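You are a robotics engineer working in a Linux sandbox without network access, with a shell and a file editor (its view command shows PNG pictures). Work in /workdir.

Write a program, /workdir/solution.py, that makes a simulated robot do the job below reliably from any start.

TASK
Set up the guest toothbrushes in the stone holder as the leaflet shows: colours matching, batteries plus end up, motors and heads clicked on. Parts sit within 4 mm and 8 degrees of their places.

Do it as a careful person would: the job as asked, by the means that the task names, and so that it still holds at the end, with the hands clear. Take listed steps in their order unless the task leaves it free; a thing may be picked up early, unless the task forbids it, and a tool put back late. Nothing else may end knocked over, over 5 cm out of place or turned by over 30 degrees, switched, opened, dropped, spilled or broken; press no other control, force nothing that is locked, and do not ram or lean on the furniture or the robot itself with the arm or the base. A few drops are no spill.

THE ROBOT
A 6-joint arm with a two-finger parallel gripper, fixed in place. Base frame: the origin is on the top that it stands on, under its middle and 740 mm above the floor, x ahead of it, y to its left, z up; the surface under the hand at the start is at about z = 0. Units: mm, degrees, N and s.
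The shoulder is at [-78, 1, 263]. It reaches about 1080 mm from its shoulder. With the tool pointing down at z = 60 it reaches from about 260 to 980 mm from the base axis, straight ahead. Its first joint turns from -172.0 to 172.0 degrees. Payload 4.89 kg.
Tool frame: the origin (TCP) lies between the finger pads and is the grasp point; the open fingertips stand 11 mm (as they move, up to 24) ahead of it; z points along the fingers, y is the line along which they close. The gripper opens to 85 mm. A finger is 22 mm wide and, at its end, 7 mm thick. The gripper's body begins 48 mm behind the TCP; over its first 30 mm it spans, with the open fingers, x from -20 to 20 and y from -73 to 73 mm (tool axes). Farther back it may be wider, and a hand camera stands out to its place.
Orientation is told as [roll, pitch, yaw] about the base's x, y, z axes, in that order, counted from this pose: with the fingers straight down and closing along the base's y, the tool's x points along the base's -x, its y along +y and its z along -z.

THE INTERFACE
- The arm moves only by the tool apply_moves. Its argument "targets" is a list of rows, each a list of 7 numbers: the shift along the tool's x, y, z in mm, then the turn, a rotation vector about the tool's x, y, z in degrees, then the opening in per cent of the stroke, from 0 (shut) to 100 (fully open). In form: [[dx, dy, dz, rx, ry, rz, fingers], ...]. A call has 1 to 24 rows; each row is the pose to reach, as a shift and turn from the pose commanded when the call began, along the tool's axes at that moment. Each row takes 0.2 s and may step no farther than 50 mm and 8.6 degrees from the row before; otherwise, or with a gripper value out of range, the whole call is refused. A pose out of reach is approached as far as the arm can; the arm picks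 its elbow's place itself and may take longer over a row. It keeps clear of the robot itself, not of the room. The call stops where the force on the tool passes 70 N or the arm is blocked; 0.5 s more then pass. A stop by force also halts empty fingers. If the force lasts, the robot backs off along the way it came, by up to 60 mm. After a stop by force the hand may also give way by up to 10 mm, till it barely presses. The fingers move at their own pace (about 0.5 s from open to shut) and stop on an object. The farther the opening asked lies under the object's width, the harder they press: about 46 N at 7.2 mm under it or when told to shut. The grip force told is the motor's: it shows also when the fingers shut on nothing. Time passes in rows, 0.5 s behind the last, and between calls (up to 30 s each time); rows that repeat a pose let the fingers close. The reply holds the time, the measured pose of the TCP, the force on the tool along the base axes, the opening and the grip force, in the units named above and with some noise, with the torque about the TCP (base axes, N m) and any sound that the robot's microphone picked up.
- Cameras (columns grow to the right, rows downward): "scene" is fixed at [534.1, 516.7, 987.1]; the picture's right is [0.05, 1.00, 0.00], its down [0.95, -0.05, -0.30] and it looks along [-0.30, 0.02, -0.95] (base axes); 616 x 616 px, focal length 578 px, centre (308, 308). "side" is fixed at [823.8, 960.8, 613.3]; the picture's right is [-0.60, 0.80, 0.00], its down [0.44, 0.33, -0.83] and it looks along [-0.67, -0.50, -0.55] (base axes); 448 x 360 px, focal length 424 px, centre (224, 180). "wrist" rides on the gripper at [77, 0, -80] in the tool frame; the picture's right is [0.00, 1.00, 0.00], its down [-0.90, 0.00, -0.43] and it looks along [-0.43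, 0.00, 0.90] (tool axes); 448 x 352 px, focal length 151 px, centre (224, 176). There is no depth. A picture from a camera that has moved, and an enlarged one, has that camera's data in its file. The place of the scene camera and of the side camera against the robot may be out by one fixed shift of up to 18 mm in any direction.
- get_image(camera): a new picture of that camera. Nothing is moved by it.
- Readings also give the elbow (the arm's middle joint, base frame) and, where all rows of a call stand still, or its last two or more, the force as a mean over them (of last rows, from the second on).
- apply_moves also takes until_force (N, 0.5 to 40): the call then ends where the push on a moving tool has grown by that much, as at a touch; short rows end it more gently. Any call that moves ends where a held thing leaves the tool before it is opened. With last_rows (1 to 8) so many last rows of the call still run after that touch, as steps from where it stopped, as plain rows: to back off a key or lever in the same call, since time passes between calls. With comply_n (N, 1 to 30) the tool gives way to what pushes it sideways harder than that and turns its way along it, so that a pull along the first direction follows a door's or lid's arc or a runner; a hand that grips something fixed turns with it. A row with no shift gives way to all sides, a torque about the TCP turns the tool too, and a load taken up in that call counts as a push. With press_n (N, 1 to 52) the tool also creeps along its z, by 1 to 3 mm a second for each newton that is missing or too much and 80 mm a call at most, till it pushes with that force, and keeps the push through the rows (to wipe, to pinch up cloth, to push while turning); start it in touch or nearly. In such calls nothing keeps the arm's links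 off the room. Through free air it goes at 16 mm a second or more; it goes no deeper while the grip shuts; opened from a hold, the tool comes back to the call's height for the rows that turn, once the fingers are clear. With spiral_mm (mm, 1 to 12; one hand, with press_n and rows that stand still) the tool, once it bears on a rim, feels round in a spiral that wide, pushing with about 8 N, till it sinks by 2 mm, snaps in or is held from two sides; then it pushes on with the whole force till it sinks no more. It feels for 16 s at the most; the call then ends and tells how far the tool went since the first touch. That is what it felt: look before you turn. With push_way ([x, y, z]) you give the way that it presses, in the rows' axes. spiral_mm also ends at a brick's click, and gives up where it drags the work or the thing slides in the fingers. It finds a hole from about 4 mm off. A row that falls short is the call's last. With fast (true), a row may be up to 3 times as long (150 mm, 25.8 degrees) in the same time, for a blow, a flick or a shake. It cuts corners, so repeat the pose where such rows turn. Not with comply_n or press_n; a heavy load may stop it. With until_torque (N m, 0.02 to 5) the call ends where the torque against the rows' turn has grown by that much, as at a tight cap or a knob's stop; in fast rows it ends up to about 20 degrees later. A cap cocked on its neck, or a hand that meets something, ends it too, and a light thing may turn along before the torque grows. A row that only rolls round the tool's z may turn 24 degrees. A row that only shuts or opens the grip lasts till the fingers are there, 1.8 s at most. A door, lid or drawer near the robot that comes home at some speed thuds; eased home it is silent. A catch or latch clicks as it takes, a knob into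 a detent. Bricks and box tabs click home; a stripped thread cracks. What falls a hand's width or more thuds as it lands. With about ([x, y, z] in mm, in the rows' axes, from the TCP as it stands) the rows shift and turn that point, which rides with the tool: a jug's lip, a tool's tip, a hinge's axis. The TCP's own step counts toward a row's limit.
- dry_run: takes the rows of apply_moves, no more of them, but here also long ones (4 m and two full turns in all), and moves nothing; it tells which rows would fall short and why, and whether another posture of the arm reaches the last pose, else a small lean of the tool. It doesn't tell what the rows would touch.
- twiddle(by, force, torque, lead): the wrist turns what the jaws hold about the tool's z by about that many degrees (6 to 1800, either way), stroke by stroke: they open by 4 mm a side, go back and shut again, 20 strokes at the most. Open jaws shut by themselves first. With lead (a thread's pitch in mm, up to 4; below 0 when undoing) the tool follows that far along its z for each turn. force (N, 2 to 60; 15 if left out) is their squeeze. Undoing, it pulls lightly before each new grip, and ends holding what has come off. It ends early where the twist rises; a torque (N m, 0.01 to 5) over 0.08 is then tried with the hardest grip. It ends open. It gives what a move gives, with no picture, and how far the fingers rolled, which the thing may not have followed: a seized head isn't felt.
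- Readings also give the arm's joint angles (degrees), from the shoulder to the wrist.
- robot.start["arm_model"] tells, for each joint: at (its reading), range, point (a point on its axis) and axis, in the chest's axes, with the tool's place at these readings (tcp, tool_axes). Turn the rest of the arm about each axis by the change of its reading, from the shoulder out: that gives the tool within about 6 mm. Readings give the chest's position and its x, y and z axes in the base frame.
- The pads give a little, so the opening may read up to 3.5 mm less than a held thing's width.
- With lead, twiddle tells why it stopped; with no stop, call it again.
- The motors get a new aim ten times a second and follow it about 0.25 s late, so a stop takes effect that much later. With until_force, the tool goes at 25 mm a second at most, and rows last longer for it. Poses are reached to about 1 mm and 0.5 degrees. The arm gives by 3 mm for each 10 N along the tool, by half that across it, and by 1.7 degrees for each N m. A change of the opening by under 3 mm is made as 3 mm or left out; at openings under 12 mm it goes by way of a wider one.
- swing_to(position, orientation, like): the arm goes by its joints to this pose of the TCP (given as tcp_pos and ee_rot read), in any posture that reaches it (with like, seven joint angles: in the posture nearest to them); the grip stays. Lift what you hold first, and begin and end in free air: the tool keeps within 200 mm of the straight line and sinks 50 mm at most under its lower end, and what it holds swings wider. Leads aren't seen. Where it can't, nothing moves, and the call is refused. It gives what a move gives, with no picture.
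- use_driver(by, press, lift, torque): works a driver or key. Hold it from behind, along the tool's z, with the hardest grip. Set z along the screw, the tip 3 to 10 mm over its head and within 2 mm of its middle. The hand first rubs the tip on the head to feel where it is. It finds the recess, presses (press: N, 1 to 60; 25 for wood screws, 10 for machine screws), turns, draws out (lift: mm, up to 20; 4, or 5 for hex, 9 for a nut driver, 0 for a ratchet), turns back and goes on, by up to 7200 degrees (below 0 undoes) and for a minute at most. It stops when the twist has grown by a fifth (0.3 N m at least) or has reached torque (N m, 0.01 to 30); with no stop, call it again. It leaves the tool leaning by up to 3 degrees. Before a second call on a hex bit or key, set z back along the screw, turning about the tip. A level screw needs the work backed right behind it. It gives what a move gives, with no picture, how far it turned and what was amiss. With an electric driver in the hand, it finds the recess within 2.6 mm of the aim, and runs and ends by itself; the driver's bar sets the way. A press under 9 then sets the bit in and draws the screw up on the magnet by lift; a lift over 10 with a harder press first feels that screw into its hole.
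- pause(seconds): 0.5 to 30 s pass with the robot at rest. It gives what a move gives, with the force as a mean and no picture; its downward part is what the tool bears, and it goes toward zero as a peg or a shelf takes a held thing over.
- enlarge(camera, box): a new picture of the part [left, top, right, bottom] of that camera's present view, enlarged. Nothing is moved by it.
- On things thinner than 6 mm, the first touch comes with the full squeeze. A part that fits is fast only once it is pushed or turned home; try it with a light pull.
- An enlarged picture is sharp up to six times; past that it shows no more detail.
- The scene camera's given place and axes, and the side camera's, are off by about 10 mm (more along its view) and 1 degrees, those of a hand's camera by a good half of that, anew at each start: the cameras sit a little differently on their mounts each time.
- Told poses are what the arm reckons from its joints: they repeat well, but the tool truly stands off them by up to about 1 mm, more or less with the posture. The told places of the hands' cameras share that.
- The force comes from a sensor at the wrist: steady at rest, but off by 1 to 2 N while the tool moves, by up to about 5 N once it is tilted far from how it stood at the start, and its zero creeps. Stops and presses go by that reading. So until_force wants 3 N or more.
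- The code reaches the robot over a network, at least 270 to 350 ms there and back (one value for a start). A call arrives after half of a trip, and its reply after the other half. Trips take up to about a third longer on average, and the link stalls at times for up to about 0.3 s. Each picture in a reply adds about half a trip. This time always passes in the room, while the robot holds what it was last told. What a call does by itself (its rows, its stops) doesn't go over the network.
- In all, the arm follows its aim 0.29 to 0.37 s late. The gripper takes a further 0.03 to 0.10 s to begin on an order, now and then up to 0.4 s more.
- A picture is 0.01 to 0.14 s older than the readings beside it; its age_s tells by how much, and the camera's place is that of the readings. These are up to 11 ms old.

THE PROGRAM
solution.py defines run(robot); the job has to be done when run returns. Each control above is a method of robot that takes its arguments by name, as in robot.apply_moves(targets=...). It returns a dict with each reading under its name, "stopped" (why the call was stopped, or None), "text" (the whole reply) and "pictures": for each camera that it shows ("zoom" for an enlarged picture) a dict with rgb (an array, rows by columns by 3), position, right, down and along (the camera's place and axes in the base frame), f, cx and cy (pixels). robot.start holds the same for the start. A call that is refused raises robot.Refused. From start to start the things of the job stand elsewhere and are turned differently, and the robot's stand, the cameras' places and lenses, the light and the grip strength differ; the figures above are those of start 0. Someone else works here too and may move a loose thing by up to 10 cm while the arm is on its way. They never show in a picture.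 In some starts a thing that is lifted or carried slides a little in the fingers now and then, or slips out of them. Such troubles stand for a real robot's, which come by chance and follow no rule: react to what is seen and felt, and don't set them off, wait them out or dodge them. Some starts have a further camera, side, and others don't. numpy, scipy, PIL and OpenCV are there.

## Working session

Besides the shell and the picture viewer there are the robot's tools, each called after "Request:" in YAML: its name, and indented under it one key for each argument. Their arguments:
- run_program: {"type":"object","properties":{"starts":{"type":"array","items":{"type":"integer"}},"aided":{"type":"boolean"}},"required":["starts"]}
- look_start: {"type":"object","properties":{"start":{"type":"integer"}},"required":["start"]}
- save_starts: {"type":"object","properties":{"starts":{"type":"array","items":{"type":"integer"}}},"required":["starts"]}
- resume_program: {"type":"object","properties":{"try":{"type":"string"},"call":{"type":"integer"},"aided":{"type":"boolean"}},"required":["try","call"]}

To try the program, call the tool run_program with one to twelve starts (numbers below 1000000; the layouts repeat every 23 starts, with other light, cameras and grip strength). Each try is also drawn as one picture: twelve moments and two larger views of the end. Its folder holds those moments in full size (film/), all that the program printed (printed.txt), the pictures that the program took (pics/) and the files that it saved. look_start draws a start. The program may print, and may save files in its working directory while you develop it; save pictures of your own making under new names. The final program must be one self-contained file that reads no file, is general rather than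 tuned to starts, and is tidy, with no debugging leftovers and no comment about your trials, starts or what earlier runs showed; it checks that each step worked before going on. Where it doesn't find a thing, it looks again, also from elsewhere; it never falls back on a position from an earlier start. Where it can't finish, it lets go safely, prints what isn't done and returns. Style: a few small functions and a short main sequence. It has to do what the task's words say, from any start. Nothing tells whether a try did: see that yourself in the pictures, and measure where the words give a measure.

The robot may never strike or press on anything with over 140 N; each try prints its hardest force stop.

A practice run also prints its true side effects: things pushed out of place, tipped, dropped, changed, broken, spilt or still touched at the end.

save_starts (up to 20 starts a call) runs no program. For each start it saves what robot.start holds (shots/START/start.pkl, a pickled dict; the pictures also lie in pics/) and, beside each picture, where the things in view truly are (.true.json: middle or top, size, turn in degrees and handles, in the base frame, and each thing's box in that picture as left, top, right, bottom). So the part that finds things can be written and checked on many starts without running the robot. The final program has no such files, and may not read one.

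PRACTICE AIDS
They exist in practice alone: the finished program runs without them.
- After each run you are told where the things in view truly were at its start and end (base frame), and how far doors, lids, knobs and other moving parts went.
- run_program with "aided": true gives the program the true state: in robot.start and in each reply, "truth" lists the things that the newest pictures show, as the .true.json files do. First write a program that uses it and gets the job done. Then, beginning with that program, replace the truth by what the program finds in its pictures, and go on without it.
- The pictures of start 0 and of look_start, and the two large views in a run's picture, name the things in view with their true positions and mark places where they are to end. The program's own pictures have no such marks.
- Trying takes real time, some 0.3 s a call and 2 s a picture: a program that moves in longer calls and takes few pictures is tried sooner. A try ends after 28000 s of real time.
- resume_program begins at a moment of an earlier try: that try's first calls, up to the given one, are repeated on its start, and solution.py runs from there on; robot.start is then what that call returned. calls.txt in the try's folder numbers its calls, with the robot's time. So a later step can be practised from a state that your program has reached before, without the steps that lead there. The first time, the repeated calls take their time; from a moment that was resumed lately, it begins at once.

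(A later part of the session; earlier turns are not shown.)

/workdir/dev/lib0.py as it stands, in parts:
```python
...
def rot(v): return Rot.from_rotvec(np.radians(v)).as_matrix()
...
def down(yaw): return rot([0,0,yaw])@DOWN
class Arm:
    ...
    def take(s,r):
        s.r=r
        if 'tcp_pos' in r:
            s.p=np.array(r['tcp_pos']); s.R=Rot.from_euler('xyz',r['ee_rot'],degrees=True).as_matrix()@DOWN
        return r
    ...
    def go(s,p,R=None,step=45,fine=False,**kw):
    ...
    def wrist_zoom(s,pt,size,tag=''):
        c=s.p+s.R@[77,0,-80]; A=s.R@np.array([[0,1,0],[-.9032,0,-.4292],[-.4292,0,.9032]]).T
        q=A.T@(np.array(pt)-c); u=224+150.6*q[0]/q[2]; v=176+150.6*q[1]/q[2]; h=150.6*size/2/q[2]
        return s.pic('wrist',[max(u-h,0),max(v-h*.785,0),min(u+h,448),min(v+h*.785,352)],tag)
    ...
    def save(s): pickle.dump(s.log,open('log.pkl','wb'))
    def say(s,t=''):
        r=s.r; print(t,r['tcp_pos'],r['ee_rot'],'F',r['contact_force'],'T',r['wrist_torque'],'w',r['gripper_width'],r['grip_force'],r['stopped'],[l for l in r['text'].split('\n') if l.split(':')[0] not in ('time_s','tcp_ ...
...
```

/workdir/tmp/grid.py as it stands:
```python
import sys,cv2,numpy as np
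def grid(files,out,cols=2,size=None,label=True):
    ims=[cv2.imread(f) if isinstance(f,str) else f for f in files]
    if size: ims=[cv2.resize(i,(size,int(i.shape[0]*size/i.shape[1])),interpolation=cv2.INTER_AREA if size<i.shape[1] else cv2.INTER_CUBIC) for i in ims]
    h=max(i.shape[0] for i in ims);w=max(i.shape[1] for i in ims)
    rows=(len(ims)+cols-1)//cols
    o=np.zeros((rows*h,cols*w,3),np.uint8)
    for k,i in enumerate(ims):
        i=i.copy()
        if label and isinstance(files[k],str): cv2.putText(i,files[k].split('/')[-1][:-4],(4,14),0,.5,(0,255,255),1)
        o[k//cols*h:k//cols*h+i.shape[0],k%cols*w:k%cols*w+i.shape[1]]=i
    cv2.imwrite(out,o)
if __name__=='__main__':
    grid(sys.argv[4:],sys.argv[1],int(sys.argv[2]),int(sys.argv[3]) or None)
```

Request:
run_program:
  starts: [0]
  aided: true

```text
start 0: the program ran to its end; ended at 62 s after 52 calls; force stops 0; side effects: none; picture: runs/005_start0/film.png
truly, at the start (base frame, mm): stone holder middle [216.0, 516.0, 19.0], turned 83.0 degrees; brush handle middle [162.0, 319.0, 34.0], turned -5.0 degrees; battery middle [75.0, 515.0, 25.0], turned 2.0 degrees; brush handle middle [84.0, 162.0, 34.0], turned -30.0 degrees; battery middle [249.0, 854.0, 25.0], turned 68.0 degrees; travel toothpaste middle [76.0, 830.0, 49.0], turned 73.0 degrees; rinsing cup middle [365.0, 505.0, 38.0], turned -90.0 degrees; brush motor middle [94.0, 591.0, 14.0], turned 92.0 degrees; brush head middle [154.0, 818.0, 58.0], turned 82.0 degrees; brush motor middle [115.0, 339.0, 14.0], turned -91.0 degrees; brush head middle [161.0, 864.0, 58.0], turned 82.0 degrees; leaflet middle [-73.0, 513.0, 133.0], turned 84.0 degrees; peg block middle [149.0, 796.0, 16.0], turned 82.0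 degrees
truly, at the end (base frame, mm): stone holder middle [216.0, 516.0, 19.0], turned 83.0 degrees; brush handle middle [162.0, 319.0, 34.0], turned -5.0 degrees; battery middle [75.0, 515.0, 25.0], turned 2.0 degrees; brush handle middle [84.0, 162.0, 34.0], turned -30.0 degrees; battery middle [249.0, 854.0, 25.0], turned 68.0 degrees; travel toothpaste middle [76.0, 830.0, 49.0], turned 73.0 degrees; rinsing cup middle [365.0, 505.0, 38.0], turned -90.0 degrees; brush motor middle [94.0, 591.0, 14.0], turned 92.0 degrees; brush head middle [154.0, 818.0, 58.0], turned 82.0 degrees; brush motor middle [115.0, 339.0, 14.0], turned -91.0 degrees; brush head middle [161.0, 864.0, 58.0], turned 82.0 degrees; leaflet middle [-73.0, 513.0, 133.0], turned 84.0 degrees; peg block middle [149.0, 796.0, 16.0], turned 82.0 degrees
'truth', 'pictures']
[923, -270, 70] 90 would fall short: row 1, 2 (row 1: joint 3 at its end (1 is at the shoulder); short by 38.0 mm and 3.0 degrees; another posture of the arm reaches the last pose) ['stopped', 'text', 'would fall short', 'truth', 'pictures']
[303, 938, 50] 0 would fall short: row 1, 2 (row 1: joint 3 at its end (1 is at the shoulder); short by 112.0 mm and 0.0 degrees; no clear posture reaches the last pose from here; it does with the tool turned by [30.0, 0.0, 0.0] degrees about the base axes) ['stopped', 'text', 'would fall short', 'truth', 'pictures']
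[303, 938, 50] 90 would fall short: row 1, 2 (row 1: joint 3 at its end (1 is at the shoulder); short by 112.0 mm and 33.0 degrees; no clear posture reaches the last pose from here; it does with the tool turned by [30.0, 0.0, 0.0] degrees about the base axes) ['stopped', 'text', 'would fall short', 'truth', 'pictures']
 [479.4, 700.2, 250.3] [0.0, 0.0, 37.2] F [-0.1, -0.3, 0.1] T [0.05, -0.03, 0.02] w 85.1 0.2 None ['mean force: [-0.01, -0.31, 0.08]']
[49.6, 48.2, 0.0, 49.7, 97.9, 90.0, 12.5]
 [480.6, 700.5, 250.2] [0.0, 0.0, 36.6] F [-0.3, -0.1, 0.0] T [0.01, -0.07, 0.01] w 36.1 0.0 None ['mean force: [-0.26, -0.16, 0.18]']
[49.6, 48.3, 0.0, 49.5, 97.9, 90.0, 12.9]
 [479.2, 699.2, 250.1] [0.0, 0.0, 37.1] F [0.2, -0.3, -0.1] T [0.03, 0.03, 0.01] w 16.0 0.0 None ['mean force: [-0.1, -0.29, -0.06]']
[49.6, 48.1, 0.0, 50.0, 98.1, 90.0, 12.5]
 [480.2, 699.8, 249.9] [0.1, -0.1, 126.8] F [-0.2, -0.3, -0.2] T [0.04, -0.04, 0.0] w 16.0 0.1 None ['mean force: [-0.1, -0.21, -0.1]']
[49.5, 48.3, 0.0, 49.6, 97.9, 89.9, -77.3]
 [211.9, 485.6, 130.8] [-0.3, -0.3, 0.2] F [0.2, 0.0, 0.4] T [0.0, 0.03, 0.01] w 85.1 0.1 None []
 [212.1, 485.6, 130.0] [0.2, 0.0, 90.2] F [0.3, -0.4, 0.1] T [0.06, 0.04, -0.02] w 85.1 0.1 None []
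 [211.5, 487.2, 129.5] [-0.1, -0.1, -127.2] F [-0.1, -0.3, 0.1] T [0.04, -0.01, 0.0] w 85.1 0.1 None ['out of reach, approached as far as the arm can: row 19 (row 19: joint 6 at its end (1 is at the shoulder); short by 1.0 mm and 6.0 degrees)']
 [211.8, 485.7, 129.9] [-0.1, -0.1, -169.9] F [-0.2, -0.2, 0.1] T [0.02, -0.04, 0.01] w 85.1 0.0 None []
 [194.0, 487.0, 148.9] [0.5, 0.0, -125.1] F [0.3, -0.2, 0.0] T [0.03, 0.02, -0.02] w 85.1 0.1 None ['out of reach, approached as far as the arm can: row 7 (row 7: joint 6 at its end (1 is at the shoulder); short by 4.0 mm and 9.0 degrees)']
 [227.4, 511.6, 110.5] [0.1, 0.1, 59.8] F [0.0, -0.7, 0.1] T [0.09, -0.03, 0.0] w 85.1 0.1 None []
```

```bash
cd /workdir; head -13 runs/005_start0/printed.txt | cut -c1-330; ls runs/005_start0 ; cat > tmp/showlog.py <<'E'
import sys,pickle,cv2
sys.path.insert(0,'tmp')
from grid import grid
L=pickle.load(open(sys.argv[1]+'/log.pkl','rb'))
idx=eval(sys.argv[2]); cols=int(sys.argv[3]); size=int(sys.argv[4]) if len(sys.argv)>4 else None
ims=[]
for i in idx:
    im=L[i]['rgb'][:,:,::-1].copy(); cv2.putText(im,f"{i} {L[i]['tag']}",(4,14),0,.5,(0,255,255),1); ims.append(im)
grid(ims,'tmp/a.png',cols,size)
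E
python3 tmp/showlog.py runs/005_start0 "[0,1,2,3,4,5,6,7,8,9,19,20]" 3 600
```

```text
 [420.4, 650.0, 299.9] [0.0, 0.1, 0.0] F [-0.5, -0.1, 0.1] T [0.0, -0.11, 0.0] w 85.1 0.2 None []
[84, 162, 60] 0 would fall short: row 1, 2 (row 1: the arm would meet the robot's body; short by 216.0 mm and 0.0 degrees; no clear posture reaches the last pose from here) ['stopped', 'text', 'would fall short', 'truth', 'pictures']
[84, 162, 60] 90 would fall short: row 1, 2 (row 1: the arm would meet the robot's body; short by 216.0 mm and 33.0 degrees; no clear posture reaches the last pose from here; it does with the tool turned by [-15.0, 0.0, 0.0] degrees about the base axes) ['stopped', 'text', 'would fall short', 'truth', 'pictures']
[217, 74, 30] 0 would fall short: row 2 (row 2: the arm would meet the robot's body; short by 230.0 mm and 0.0 degrees; no clear posture reaches the last pose from here; it does with the tool turned by [0.0, 15.0, 0.0] degrees about the base axes) ['stopped', 'text', 'would fall short', 'truth', 'pictures']
[217, 74, 30] 90 would fall short: row 1, 2 (row 1: the arm would meet the robot's body; short by 37.0 mm and 5.0 degrees; no clear posture reaches the last pose from here; it does with the tool turned by [0.0, 15.0, 0.0] degrees about the base axes) ['stopped', 'text', 'would fall short', 'truth', 'pictures']
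[166, 185, 30] 0 would fall short: row 1, 2 (row 1: the arm would meet the robot's body; short by 136.0 mm and 0.0 degrees; another posture of the arm reaches the last pose) ['stopped', 'text', 'would fall short', 'truth', 'pictures']
[166, 185, 30] 90 would fall short: row 1, 2 (row 1: the arm would meet the robot's body; short by 136.0 mm and 23.0 degrees; another posture of the arm reaches the last pose) ['stopped', 'text', 'would fall short', 'truth', 'pictures']
[236, -140, 60] 0 would fall short: row 2 (row 2: the arm would meet the robot's body; short by 93.0 mm and 0.0 degrees; another posture of the arm reaches the last pose) ['stopped', 'text', 'would fall short', 'truth', 'pictures']
[236, -140, 60] 90 would fall short: row 2 (row 2: the arm would meet the robot's body; short by 93.0 mm and 0.0 degrees; another posture of the arm reaches the last pose) ['stopped', 'text', 'would fall short', 'truth', 'pictures']
[923, -270, 70] 0 would fall short: row 1, 2 (row 1: joint 3 at its end (1 is at the shoulder); short by 38.0 mm and 0.0 degrees; another posture of the arm reaches the last pose) ['stopped', 'text', 'would fall short', 'truth', 'pictures']
[923, -270, 70] 90 would fall short: row 1, 2 (row 1: joint 3 at its end (1 is at the shoulder); short by 38.0 mm and 3.0 degrees; another posture of the arm reaches the last pose) ['stopped', 'text', 'would fall short', 'truth', 'pictures']
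[303, 938, 50] 0 would fall short: row 1, 2 (row 1: joint 3 at its end (1 is at the shoulder); short by 112.0 mm and 0.0 degrees; no clear posture reaches the last pose from here; it does with the tool turned by [30.0, 0.0, 0.0] degrees about the base axes) ['stopped', 'text', 'would fall short', 'truth', 'pictures']
[303, 938, 50] 90 would fall short: row 1, 2 (row 1: joint 3 at its end (1 is at the shoulder); short by 112.0 mm and 33.0 degrees; no clear posture reaches the last pose from here; it does with the tool turned by [30.0, 0.0, 0.0] degrees about the base axes) ['stopped', 'text', 'would fall short', 'truth', 'pictures']
calls.txt
film
film.png
log.pkl
pics
printed.txt
solution.py
```

View /workdir/tmp/a.png

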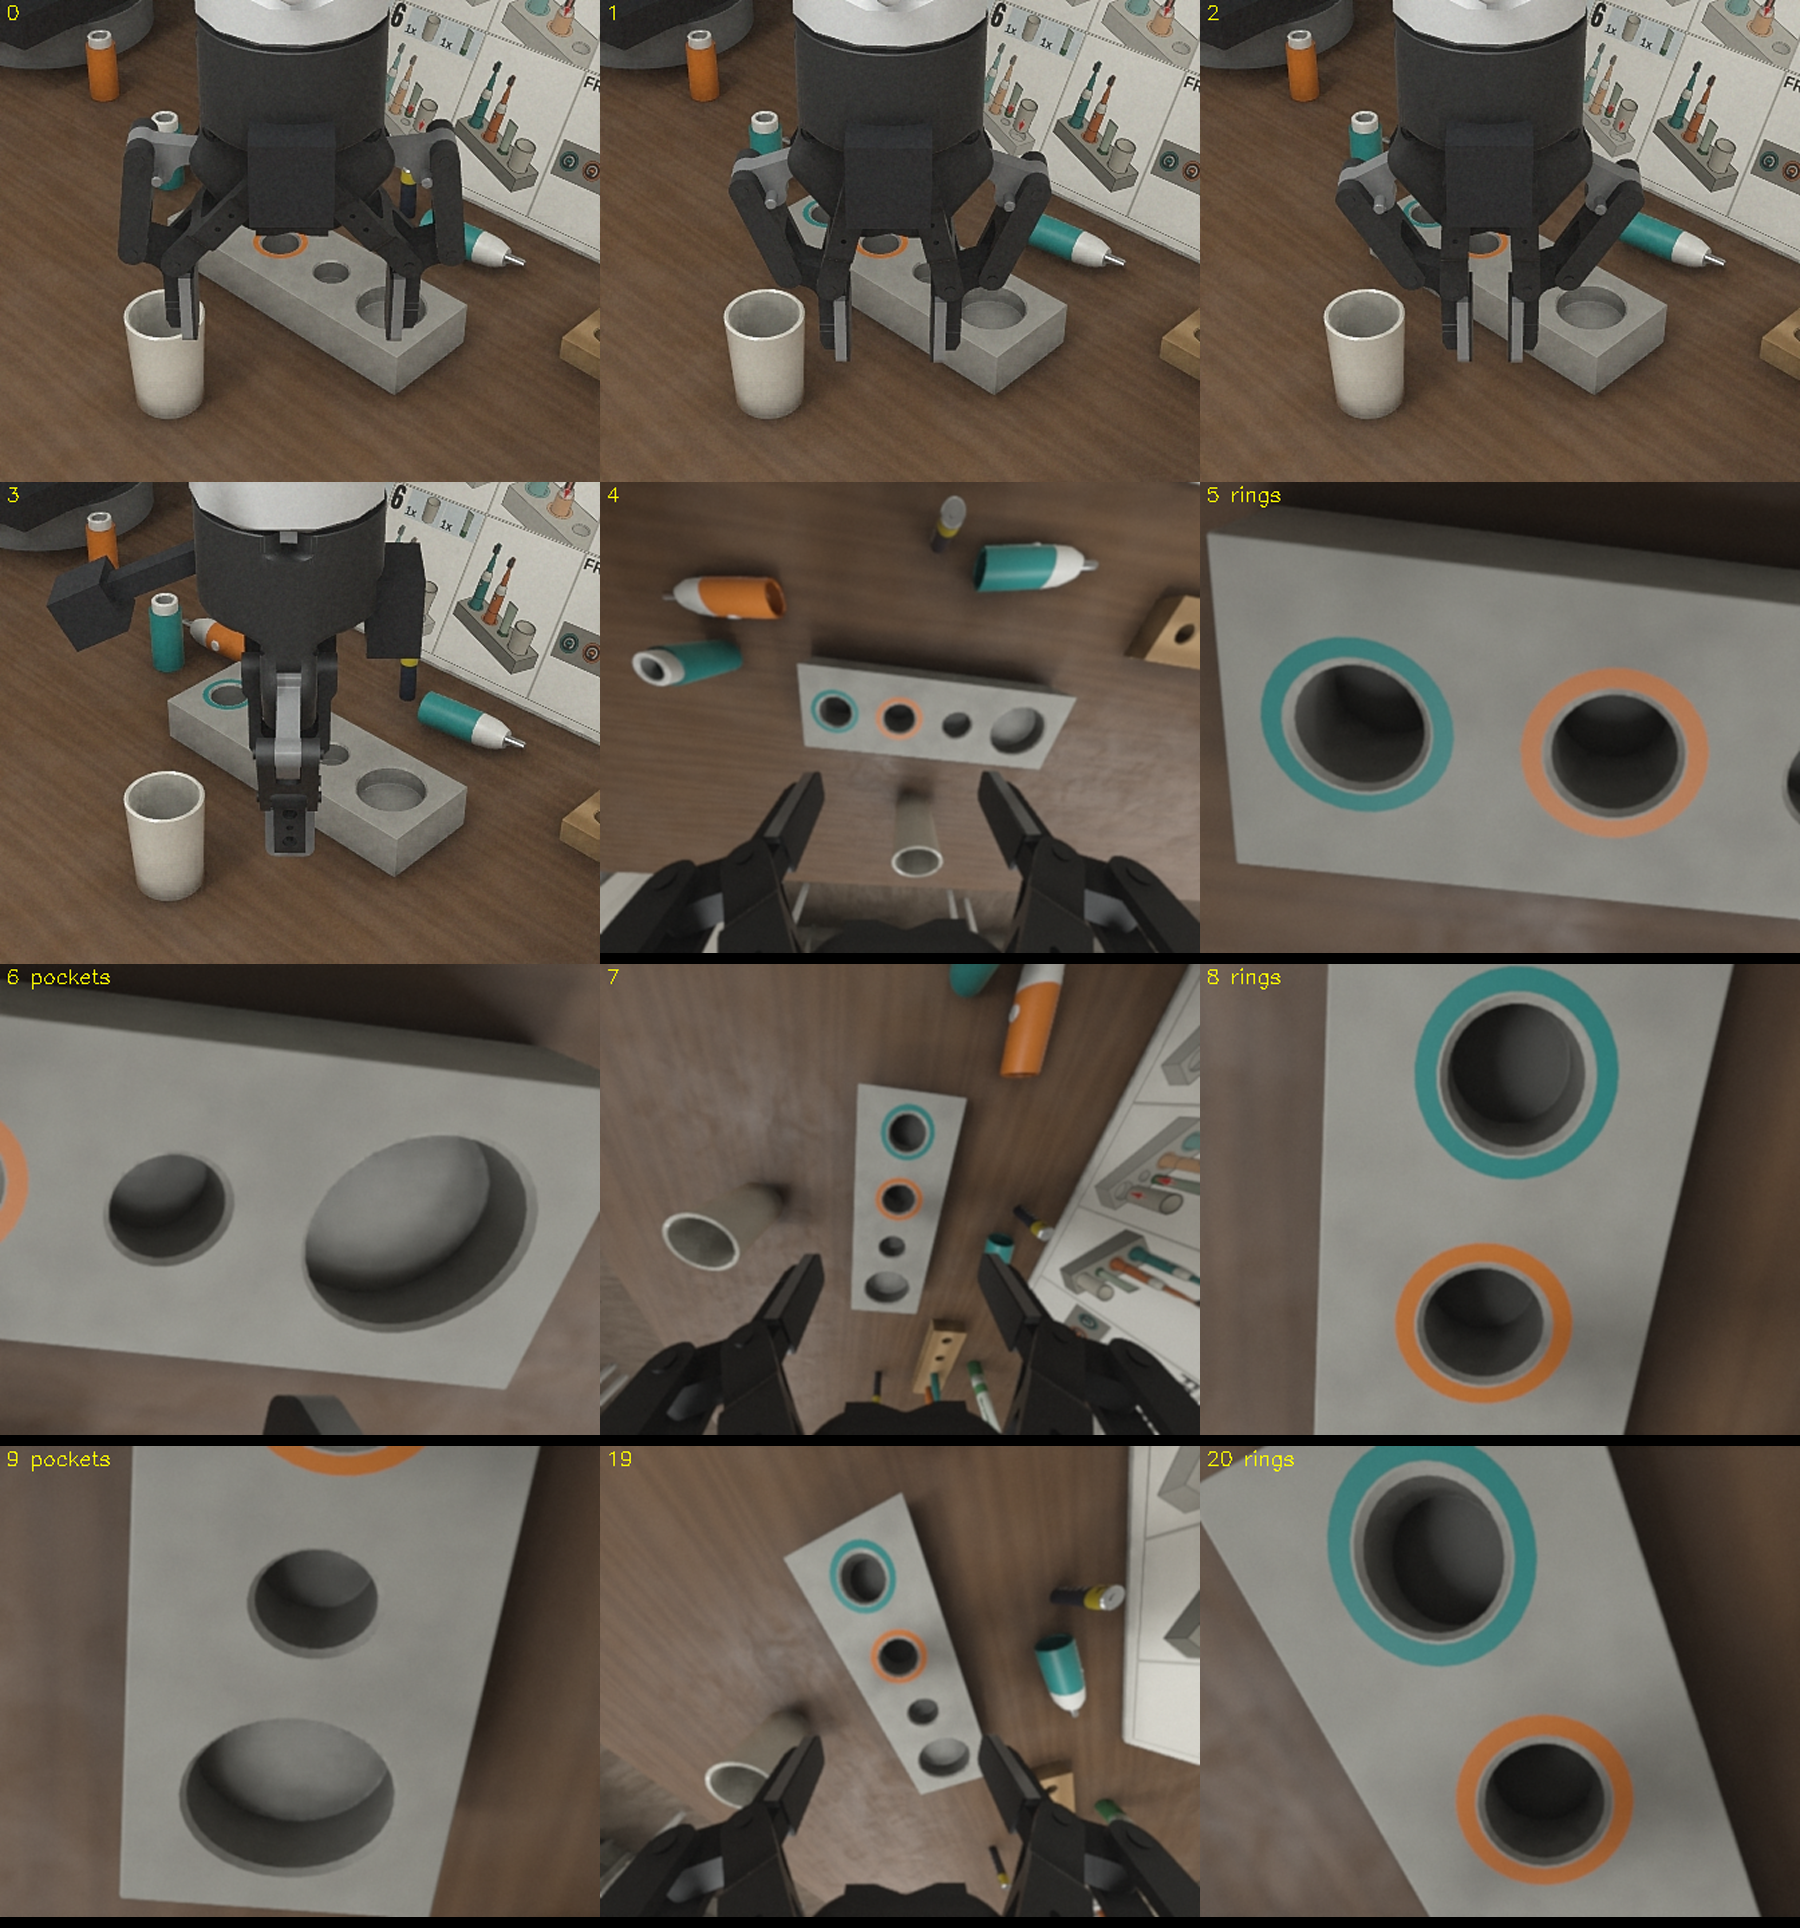

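```bash
cd /workdir; python3 - <<'E'
import pickle,glob
for i in (0,1,2,3,4,12,13,17,27,35):
    d=pickle.load(open(f'shots/{i}/start.pkl','rb')); m=d['arm_model']
    print(i,d['chest position'],d['chest axes'][0],m['point'][0],m['range'],d['joint angles'])
E
cat > dev/e2.py <<'E'
def look(a,pt,az,el,dist,size,tag,dz=0):
    """camera at azimuth az from pt, tool pitched by el"""
    R=down(az+180)@rot([0,el,0])
    dirc=R@np.array([-.4292,0,.9032]); dirc=R@rot([0,dz,0])@np.array([-.4292,0,.9032])
    p=np.array(pt)-dirc*dist-R@[77,0,-80]
    a.go([a.p[0],a.p[1],max(a.p[2],200)]); a.go([p[0],p[1],max(p[2],200)],R); a.go(p,R); a.take(a.robot.pause(seconds=.5)); a.say(tag)
    a.wrist_zoom(pt,size,tag)
def run(robot):
    a=Arm(robot)
    a.go([-68,600,380]); a.go([300,516,300]); a.go([300,516,200])
    H=np.array([209,458,38.])
    for az,el,dist in ((180,0,190),(270,0,190),(0,0,190),(270,-25,200),(270,20,260),(180,20,200),(135,0,300)):
        look(a,H,az,el,dist,140,'rings'); a.wrist_zoom([223,570,38],140,'pockets'); a.wrist_zoom([216,516,38],300,'holder')
    for tag,pt,size,azs in (('cup',[365,505,40],130,(180,270,360)),('handle',[162,319,40],110,(360,270,180)),('motor',[94,591,14],130,(270,360)),('battery',[75,515,25],90,(360,)),
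                        ('battery2',[249,854,25],90,(360,270,180)),('tube',[76,830,50],150,(343,253,163)),('heads',[157,841,62],130,(172,262,352))):
        for az in azs: look(a,pt,az,0,240,size,tag)
    a.go(a.p+[0,0,80])
    look(a,[157,841,62],352,-35,200,130,'heads_side'); look(a,[157,841,62],262,-30,200,110,'heads_side'); look(a,[149,796,30],262,0,280,250,'block')
    a.go(a.p+[0,0,80])
    look(a,[76,830,50],343,-25,230,150,'tube_side'); look(a,[76,830,50],253,-25,230,150,'tube_side')
    a.go(a.p+[0,0,80])
    look(a,[365,505,40],270,-35,200,130,'cup_side')
    a.save()
E
cat dev/lib0.py dev/e2.py > solution.py
```

```text
0 [0.0, -0.2, 263.0] [1.0, 0.0, 0.0] [60.0, 0.0, 0.0] [[-170.0, 170.0], [-95.0, 112.0], [0.0, 0.0], [2.0, 164.0], [-66.0, 273.0], [-170.0, 170.0], [-175.0, 175.0]] [89.4, 17.2, 0.0, 90.9, 108.1, 90.0, 89.4]
1 [0.0, 0.0, 263.1] [1.0, -0.0002, 0.0] [60.0, 0.0, 0.0] [[-170.0, 170.0], [-95.0, 112.0], [0.0, 0.0], [2.0, 164.0], [-66.0, 273.0], [-170.0, 170.0], [-175.0, 175.0]] [95.7, 14.7, 0.0, 101.8, 116.5, 90.0, 95.7]
2 [-0.1, 0.1, 263.2] [1.0, -0.0002, 0.0] [60.0, 0.0, 0.0] [[-170.0, 170.0], [-95.0, 112.0], [0.0, 0.0], [2.0, 164.0], [-66.0, 273.0], [-170.0, 170.0], [-175.0, 175.0]] [38.7, 4.7, 0.0, 105.3, 110.0, 90.1, 38.6]
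3 [-0.2, 0.2, 263.0] [1.0, 0.0001, 0.0] [60.0, 0.0, 0.0] [[-170.0, 170.0], [-95.0, 112.0], [0.0, 0.0], [2.0, 164.0], [-66.0, 273.0], [-170.0, 170.0], [-175.0, 175.0]] [103.4, 14.0, 0.0, 75.0, 268.9, -90.0, -76.6]
4 [-0.1, -0.0, 263.0] [1.0, -0.0005, 0.0] [60.0, 0.0, 0.0] [[-170.0, 170.0], [-95.0, 112.0], [0.0, 0.0], [2.0, 164.0], [-66.0, 273.0], [-170.0, 170.0], [-175.0, 175.0]] [54.2, 2.2, 0.0, 112.4, 114.6, 90.0, 54.3]
12 [-0.7, 1.1, 263.0] [1.0, 0.0001, 0.0] [60.0, 0.0, 0.0] [[-170.0, 170.0], [-95.0, 112.0], [0.0, 0.0], [2.0, 164.0], [-66.0, 273.0], [-170.0, 170.0], [-175.0, 175.0]] [-76.4, 13.2, 0.0, 94.8, 108.0, 90.0, -76.5]
13 [-1.6, 0.3, 263.0] [1.0, 0.0008, 0.0] [60.0, 0.0, 0.0] [[-170.0, 170.0], [-95.0, 112.0], [0.0, 0.0], [2.0, 164.0], [-66.0, 273.0], [-170.0, 170.0], [-175.0, 175.0]] [-42.9, 32.8, 0.0, 69.3, 102.2, 90.0, -42.9]
17 [-0.1, -0.0, 263.0] [1.0, 0.0, 0.0] [60.0, 0.0, 0.0] [[-170.0, 170.0], [-95.0, 112.0], [0.0, 0.0], [2.0, 164.0], [-66.0, 273.0], [-170.0, 170.0], [-175.0, 175.0]] [18.7, 8.8, 0.0, 94.2, 103.0, 90.1, 18.7]
27 [-1.4, 0.1, 263.0] [1.0, 0.0007, 0.0] [60.0, 0.0, 0.0] [[-170.0, 170.0], [-95.0, 112.0], [0.0, 0.0], [2.0, 164.0], [-66.0, 273.0], [-170.0, 170.0], [-175.0, 175.0]] [14.1, 15.8, 0.0, 86.7, 102.5, 89.9, 14.3]
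35 [0.1, -0.1, 263.2] [1.0, 0.0001, 0.0] [60.0, 0.0, 0.0] [[-170.0, 170.0], [-95.0, 112.0], [0.0, 0.0], [2.0, 164.0], [-66.0, 273.0], [-170.0, 170.0], [-175.0, 175.0]] [5.5, -24.2, 0.0, 127.7, 103.6, 90.1, 5.4]
```

Request:
run_program:
  starts: [0]
  aided: true

```text
start 0: the program ran to its end; ended at 250 s after 175 calls; force stops 0; side effects: none; picture: runs/006_start0/film.png
truly, at the start (base frame, mm): stone holder middle [216.0, 516.0, 19.0], turned 83.0 degrees; brush handle middle [162.0, 319.0, 34.0], turned -5.0 degrees; battery middle [75.0, 515.0, 25.0], turned 2.0 degrees; brush handle middle [84.0, 162.0, 34.0], turned -30.0 degrees; battery middle [249.0, 854.0, 25.0], turned 68.0 degrees; travel toothpaste middle [76.0, 830.0, 49.0], turned 73.0 degrees; rinsing cup middle [365.0, 505.0, 38.0], turned -90.0 degrees; brush motor middle [94.0, 591.0, 14.0], turned 92.0 degrees; brush head middle [154.0, 818.0, 58.0], turned 82.0 degrees; brush motor middle [115.0, 339.0, 14.0], turned -91.0 degrees; brush head middle [161.0, 864.0, 58.0], turned 82.0 degrees; leaflet middle [-73.0, 513.0, 133.0], turned 84.0 degrees; peg block middle [149.0, 796.0, 16.0], turned 82.0 degrees
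truly, at the end (base frame, mm): stone holder middle [216.0, 516.0, 19.0], turned 83.0 degrees; brush handle middle [162.0, 319.0, 34.0], turned -5.0 degrees; battery middle [75.0, 515.0, 25.0], turned 2.0 degrees; brush handle middle [84.0, 162.0, 34.0], turned -30.0 degrees; battery middle [249.0, 854.0, 25.0], turned 68.0 degrees; travel toothpaste middle [76.0, 830.0, 49.0], turned 73.0 degrees; rinsing cup middle [365.0, 505.0, 38.0], turned -90.0 degrees; brush motor middle [94.0, 591.0, 14.0], turned 92.0 degrees; brush head middle [154.0, 818.0, 58.0], turned 82.0 degrees; brush motor middle [115.0, 339.0, 14.0], turned -91.0 degrees; brush head middle [161.0, 864.0, 58.0], turned 82.0 degrees; peg block middle [149.0, 796.0, 16.0], turned 82.0 degrees; leaflet middle [-73.0, 513.0, 133.0], turned 84.0 degrees
.5] T [0.03, -0.01, 0.0] w 85.1 0.2 None ['mean force: [0.05, -0.54, 0.38]']
motor [120.6, 591.3, 150.4] [-0.1, -0.1, -179.8] F [0.0, -0.2, 0.6] T [0.04, -0.03, 0.04] w 85.1 0.0 None ['mean force: [-0.03, -0.23, 0.61]']
battery [100.4, 515.4, 161.7] [0.2, -0.1, -179.8] F [0.0, -0.6, 0.6] T [0.08, -0.02, 0.01] w 85.1 0.1 None ['mean force: [-0.14, -0.51, 0.55]']
battery2 [275.2, 854.0, 162.7] [-0.3, -0.1, 179.7] F [0.2, -0.2, 0.5] T [0.04, 0.01, -0.01] w 85.1 0.0 None ['mean force: [0.0, -0.4, 0.55]']
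battery2 [248.9, 828.5, 161.7] [-0.2, 0.0, 89.8] F [-0.1, -0.5, 0.2] T [0.07, -0.03, 0.01] w 85.1 0.1 None ['mean force: [-0.11, -0.52, 0.46]']
battery2 [222.4, 854.0, 162.0] [0.1, 0.1, -0.2] F [0.2, -0.8, 0.6] T [0.1, 0.02, 0.0] w 85.1 0.0 None ['mean force: [0.01, -0.89, 0.38]']
tube [101.3, 822.1, 186.6] [0.1, 0.0, 162.8] F [0.3, -0.2, 0.5] T [0.02, 0.02, -0.01] w 85.1 0.1 None ['mean force: [0.04, -0.24, 0.42]']
tube [68.7, 804.8, 187.1] [0.0, 0.0, 72.9] F [-0.2, -0.5, 0.2] T [0.08, -0.04, 0.0] w 85.1 0.0 None ['mean force: [-0.05, -0.68, 0.38]']
tube [51.0, 838.0, 186.9] [-0.1, 0.3, -16.9] F [0.1, -0.9, 0.6] T [0.13, -0.01, 0.01] w 85.1 0.1 None ['mean force: [-0.08, -0.81, 0.54]']
heads [131.0, 844.4, 199.6] [0.0, -0.1, -8.2] F [-0.3, -0.3, -0.1] T [0.01, -0.06, 0.0] w 85.1 0.0 None ['mean force: [-0.18, -0.35, 0.21]']
heads [154.0, 815.0, 198.8] [0.3, 0.2, 81.8] F [-0.2, -0.4, -0.1] T [0.06, -0.04, 0.01] w 85.1 0.0 None ['mean force: [-0.31, -0.31, 0.05]']
heads [182.5, 836.9, 198.4] [0.1, 0.2, 172.1] F [-0.2, -1.0, 0.1] T [0.16, -0.03, -0.01] w 85.1 0.0 None ['mean force: [-0.36, -0.84, 0.18]']
heads_side [221.3, 832.1, 138.9] [0.1, -35.1, 172.0] F [-1.1, -0.3, -0.3] T [0.03, -0.15, -0.01] w 85.1 0.1 None ['mean force: [-0.89, 0.09, -0.33]']
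heads_side [148.8, 783.4, 144.8] [0.1, -30.0, 82.3] F [-0.6, -1.5, 1.9] T [0.04, -0.06, -0.01] w 85.1 0.0 None ['mean force: [-0.29, -1.55, 2.0]']
block [142.4, 754.2, 203.5] [-0.1, 0.1, 82.0] F [0.1, -0.2, 0.2] T [0.02, 0.01, 0.02] w 85.1 0.0 None ['mean force: [0.03, -0.25, 0.26]']
tube_side [146.2, 808.3, 156.4] [0.1, -24.7, 162.8] F [-1.0, 0.0, 0.0] T [0.02, -0.17, 0.02] w 85.1 0.1 None ['mean force: [-0.89, -0.05, 0.22]']
tube_side [54.9, 758.8, 156.6] [-0.3, -25.0, 73.0] F [-0.4, -1.3, 1.9] T [0.01, -0.04, 0.02] w 85.1 0.1 None ['mean force: [-0.39, -1.46, 1.84]']
cup_side [365.5, 440.4, 116.2] [-0.2, -34.9, 90.1] F [-0.9, -1.2, 2.2] T [-0.07, -0.1, -0.09] w 85.1 0.1 None ['mean force: [-0.58, -1.33, 2.17]']
```

```bash
cd /workdir; python3 -c "
import pickle
L=pickle.load(open('runs/006_start0/log.pkl','rb')); print([(i,l['tag']) for i,l in enumerate(L)])"; python3 tmp/showlog.py runs/006_start0 "[21,22,24,25,27,28,29,30,33,34,35,36,37,38,39,40,41,42,43,44]" 4 448
```

```text
[(0, 'rings'), (1, 'pockets'), (2, 'holder'), (3, 'rings'), (4, 'pockets'), (5, 'holder'), (6, 'rings'), (7, 'pockets'), (8, 'holder'), (9, 'rings'), (10, 'pockets'), (11, 'holder'), (12, 'rings'), (13, 'pockets'), (14, 'holder'), (15, 'rings'), (16, 'pockets'), (17, 'holder'), (18, 'rings'), (19, 'pockets'), (20, 'holder'), (21, 'cup'), (22, 'cup'), (23, 'cup'), (24, 'handle'), (25, 'handle'), (26, 'handle'), (27, 'motor'), (28, 'motor'), (29, 'battery'), (30, 'battery2'), (31, 'battery2'), (32, 'battery2'), (33, 'tube'), (34, 'tube'), (35, 'tube'), (36, 'heads'), (37, 'heads'), (38, 'heads'), (39, 'heads_side'), (40, 'heads_side'), (41, 'block'), (42, 'tube_side'), (43, 'tube_side'), (44, 'cup_side')]
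```

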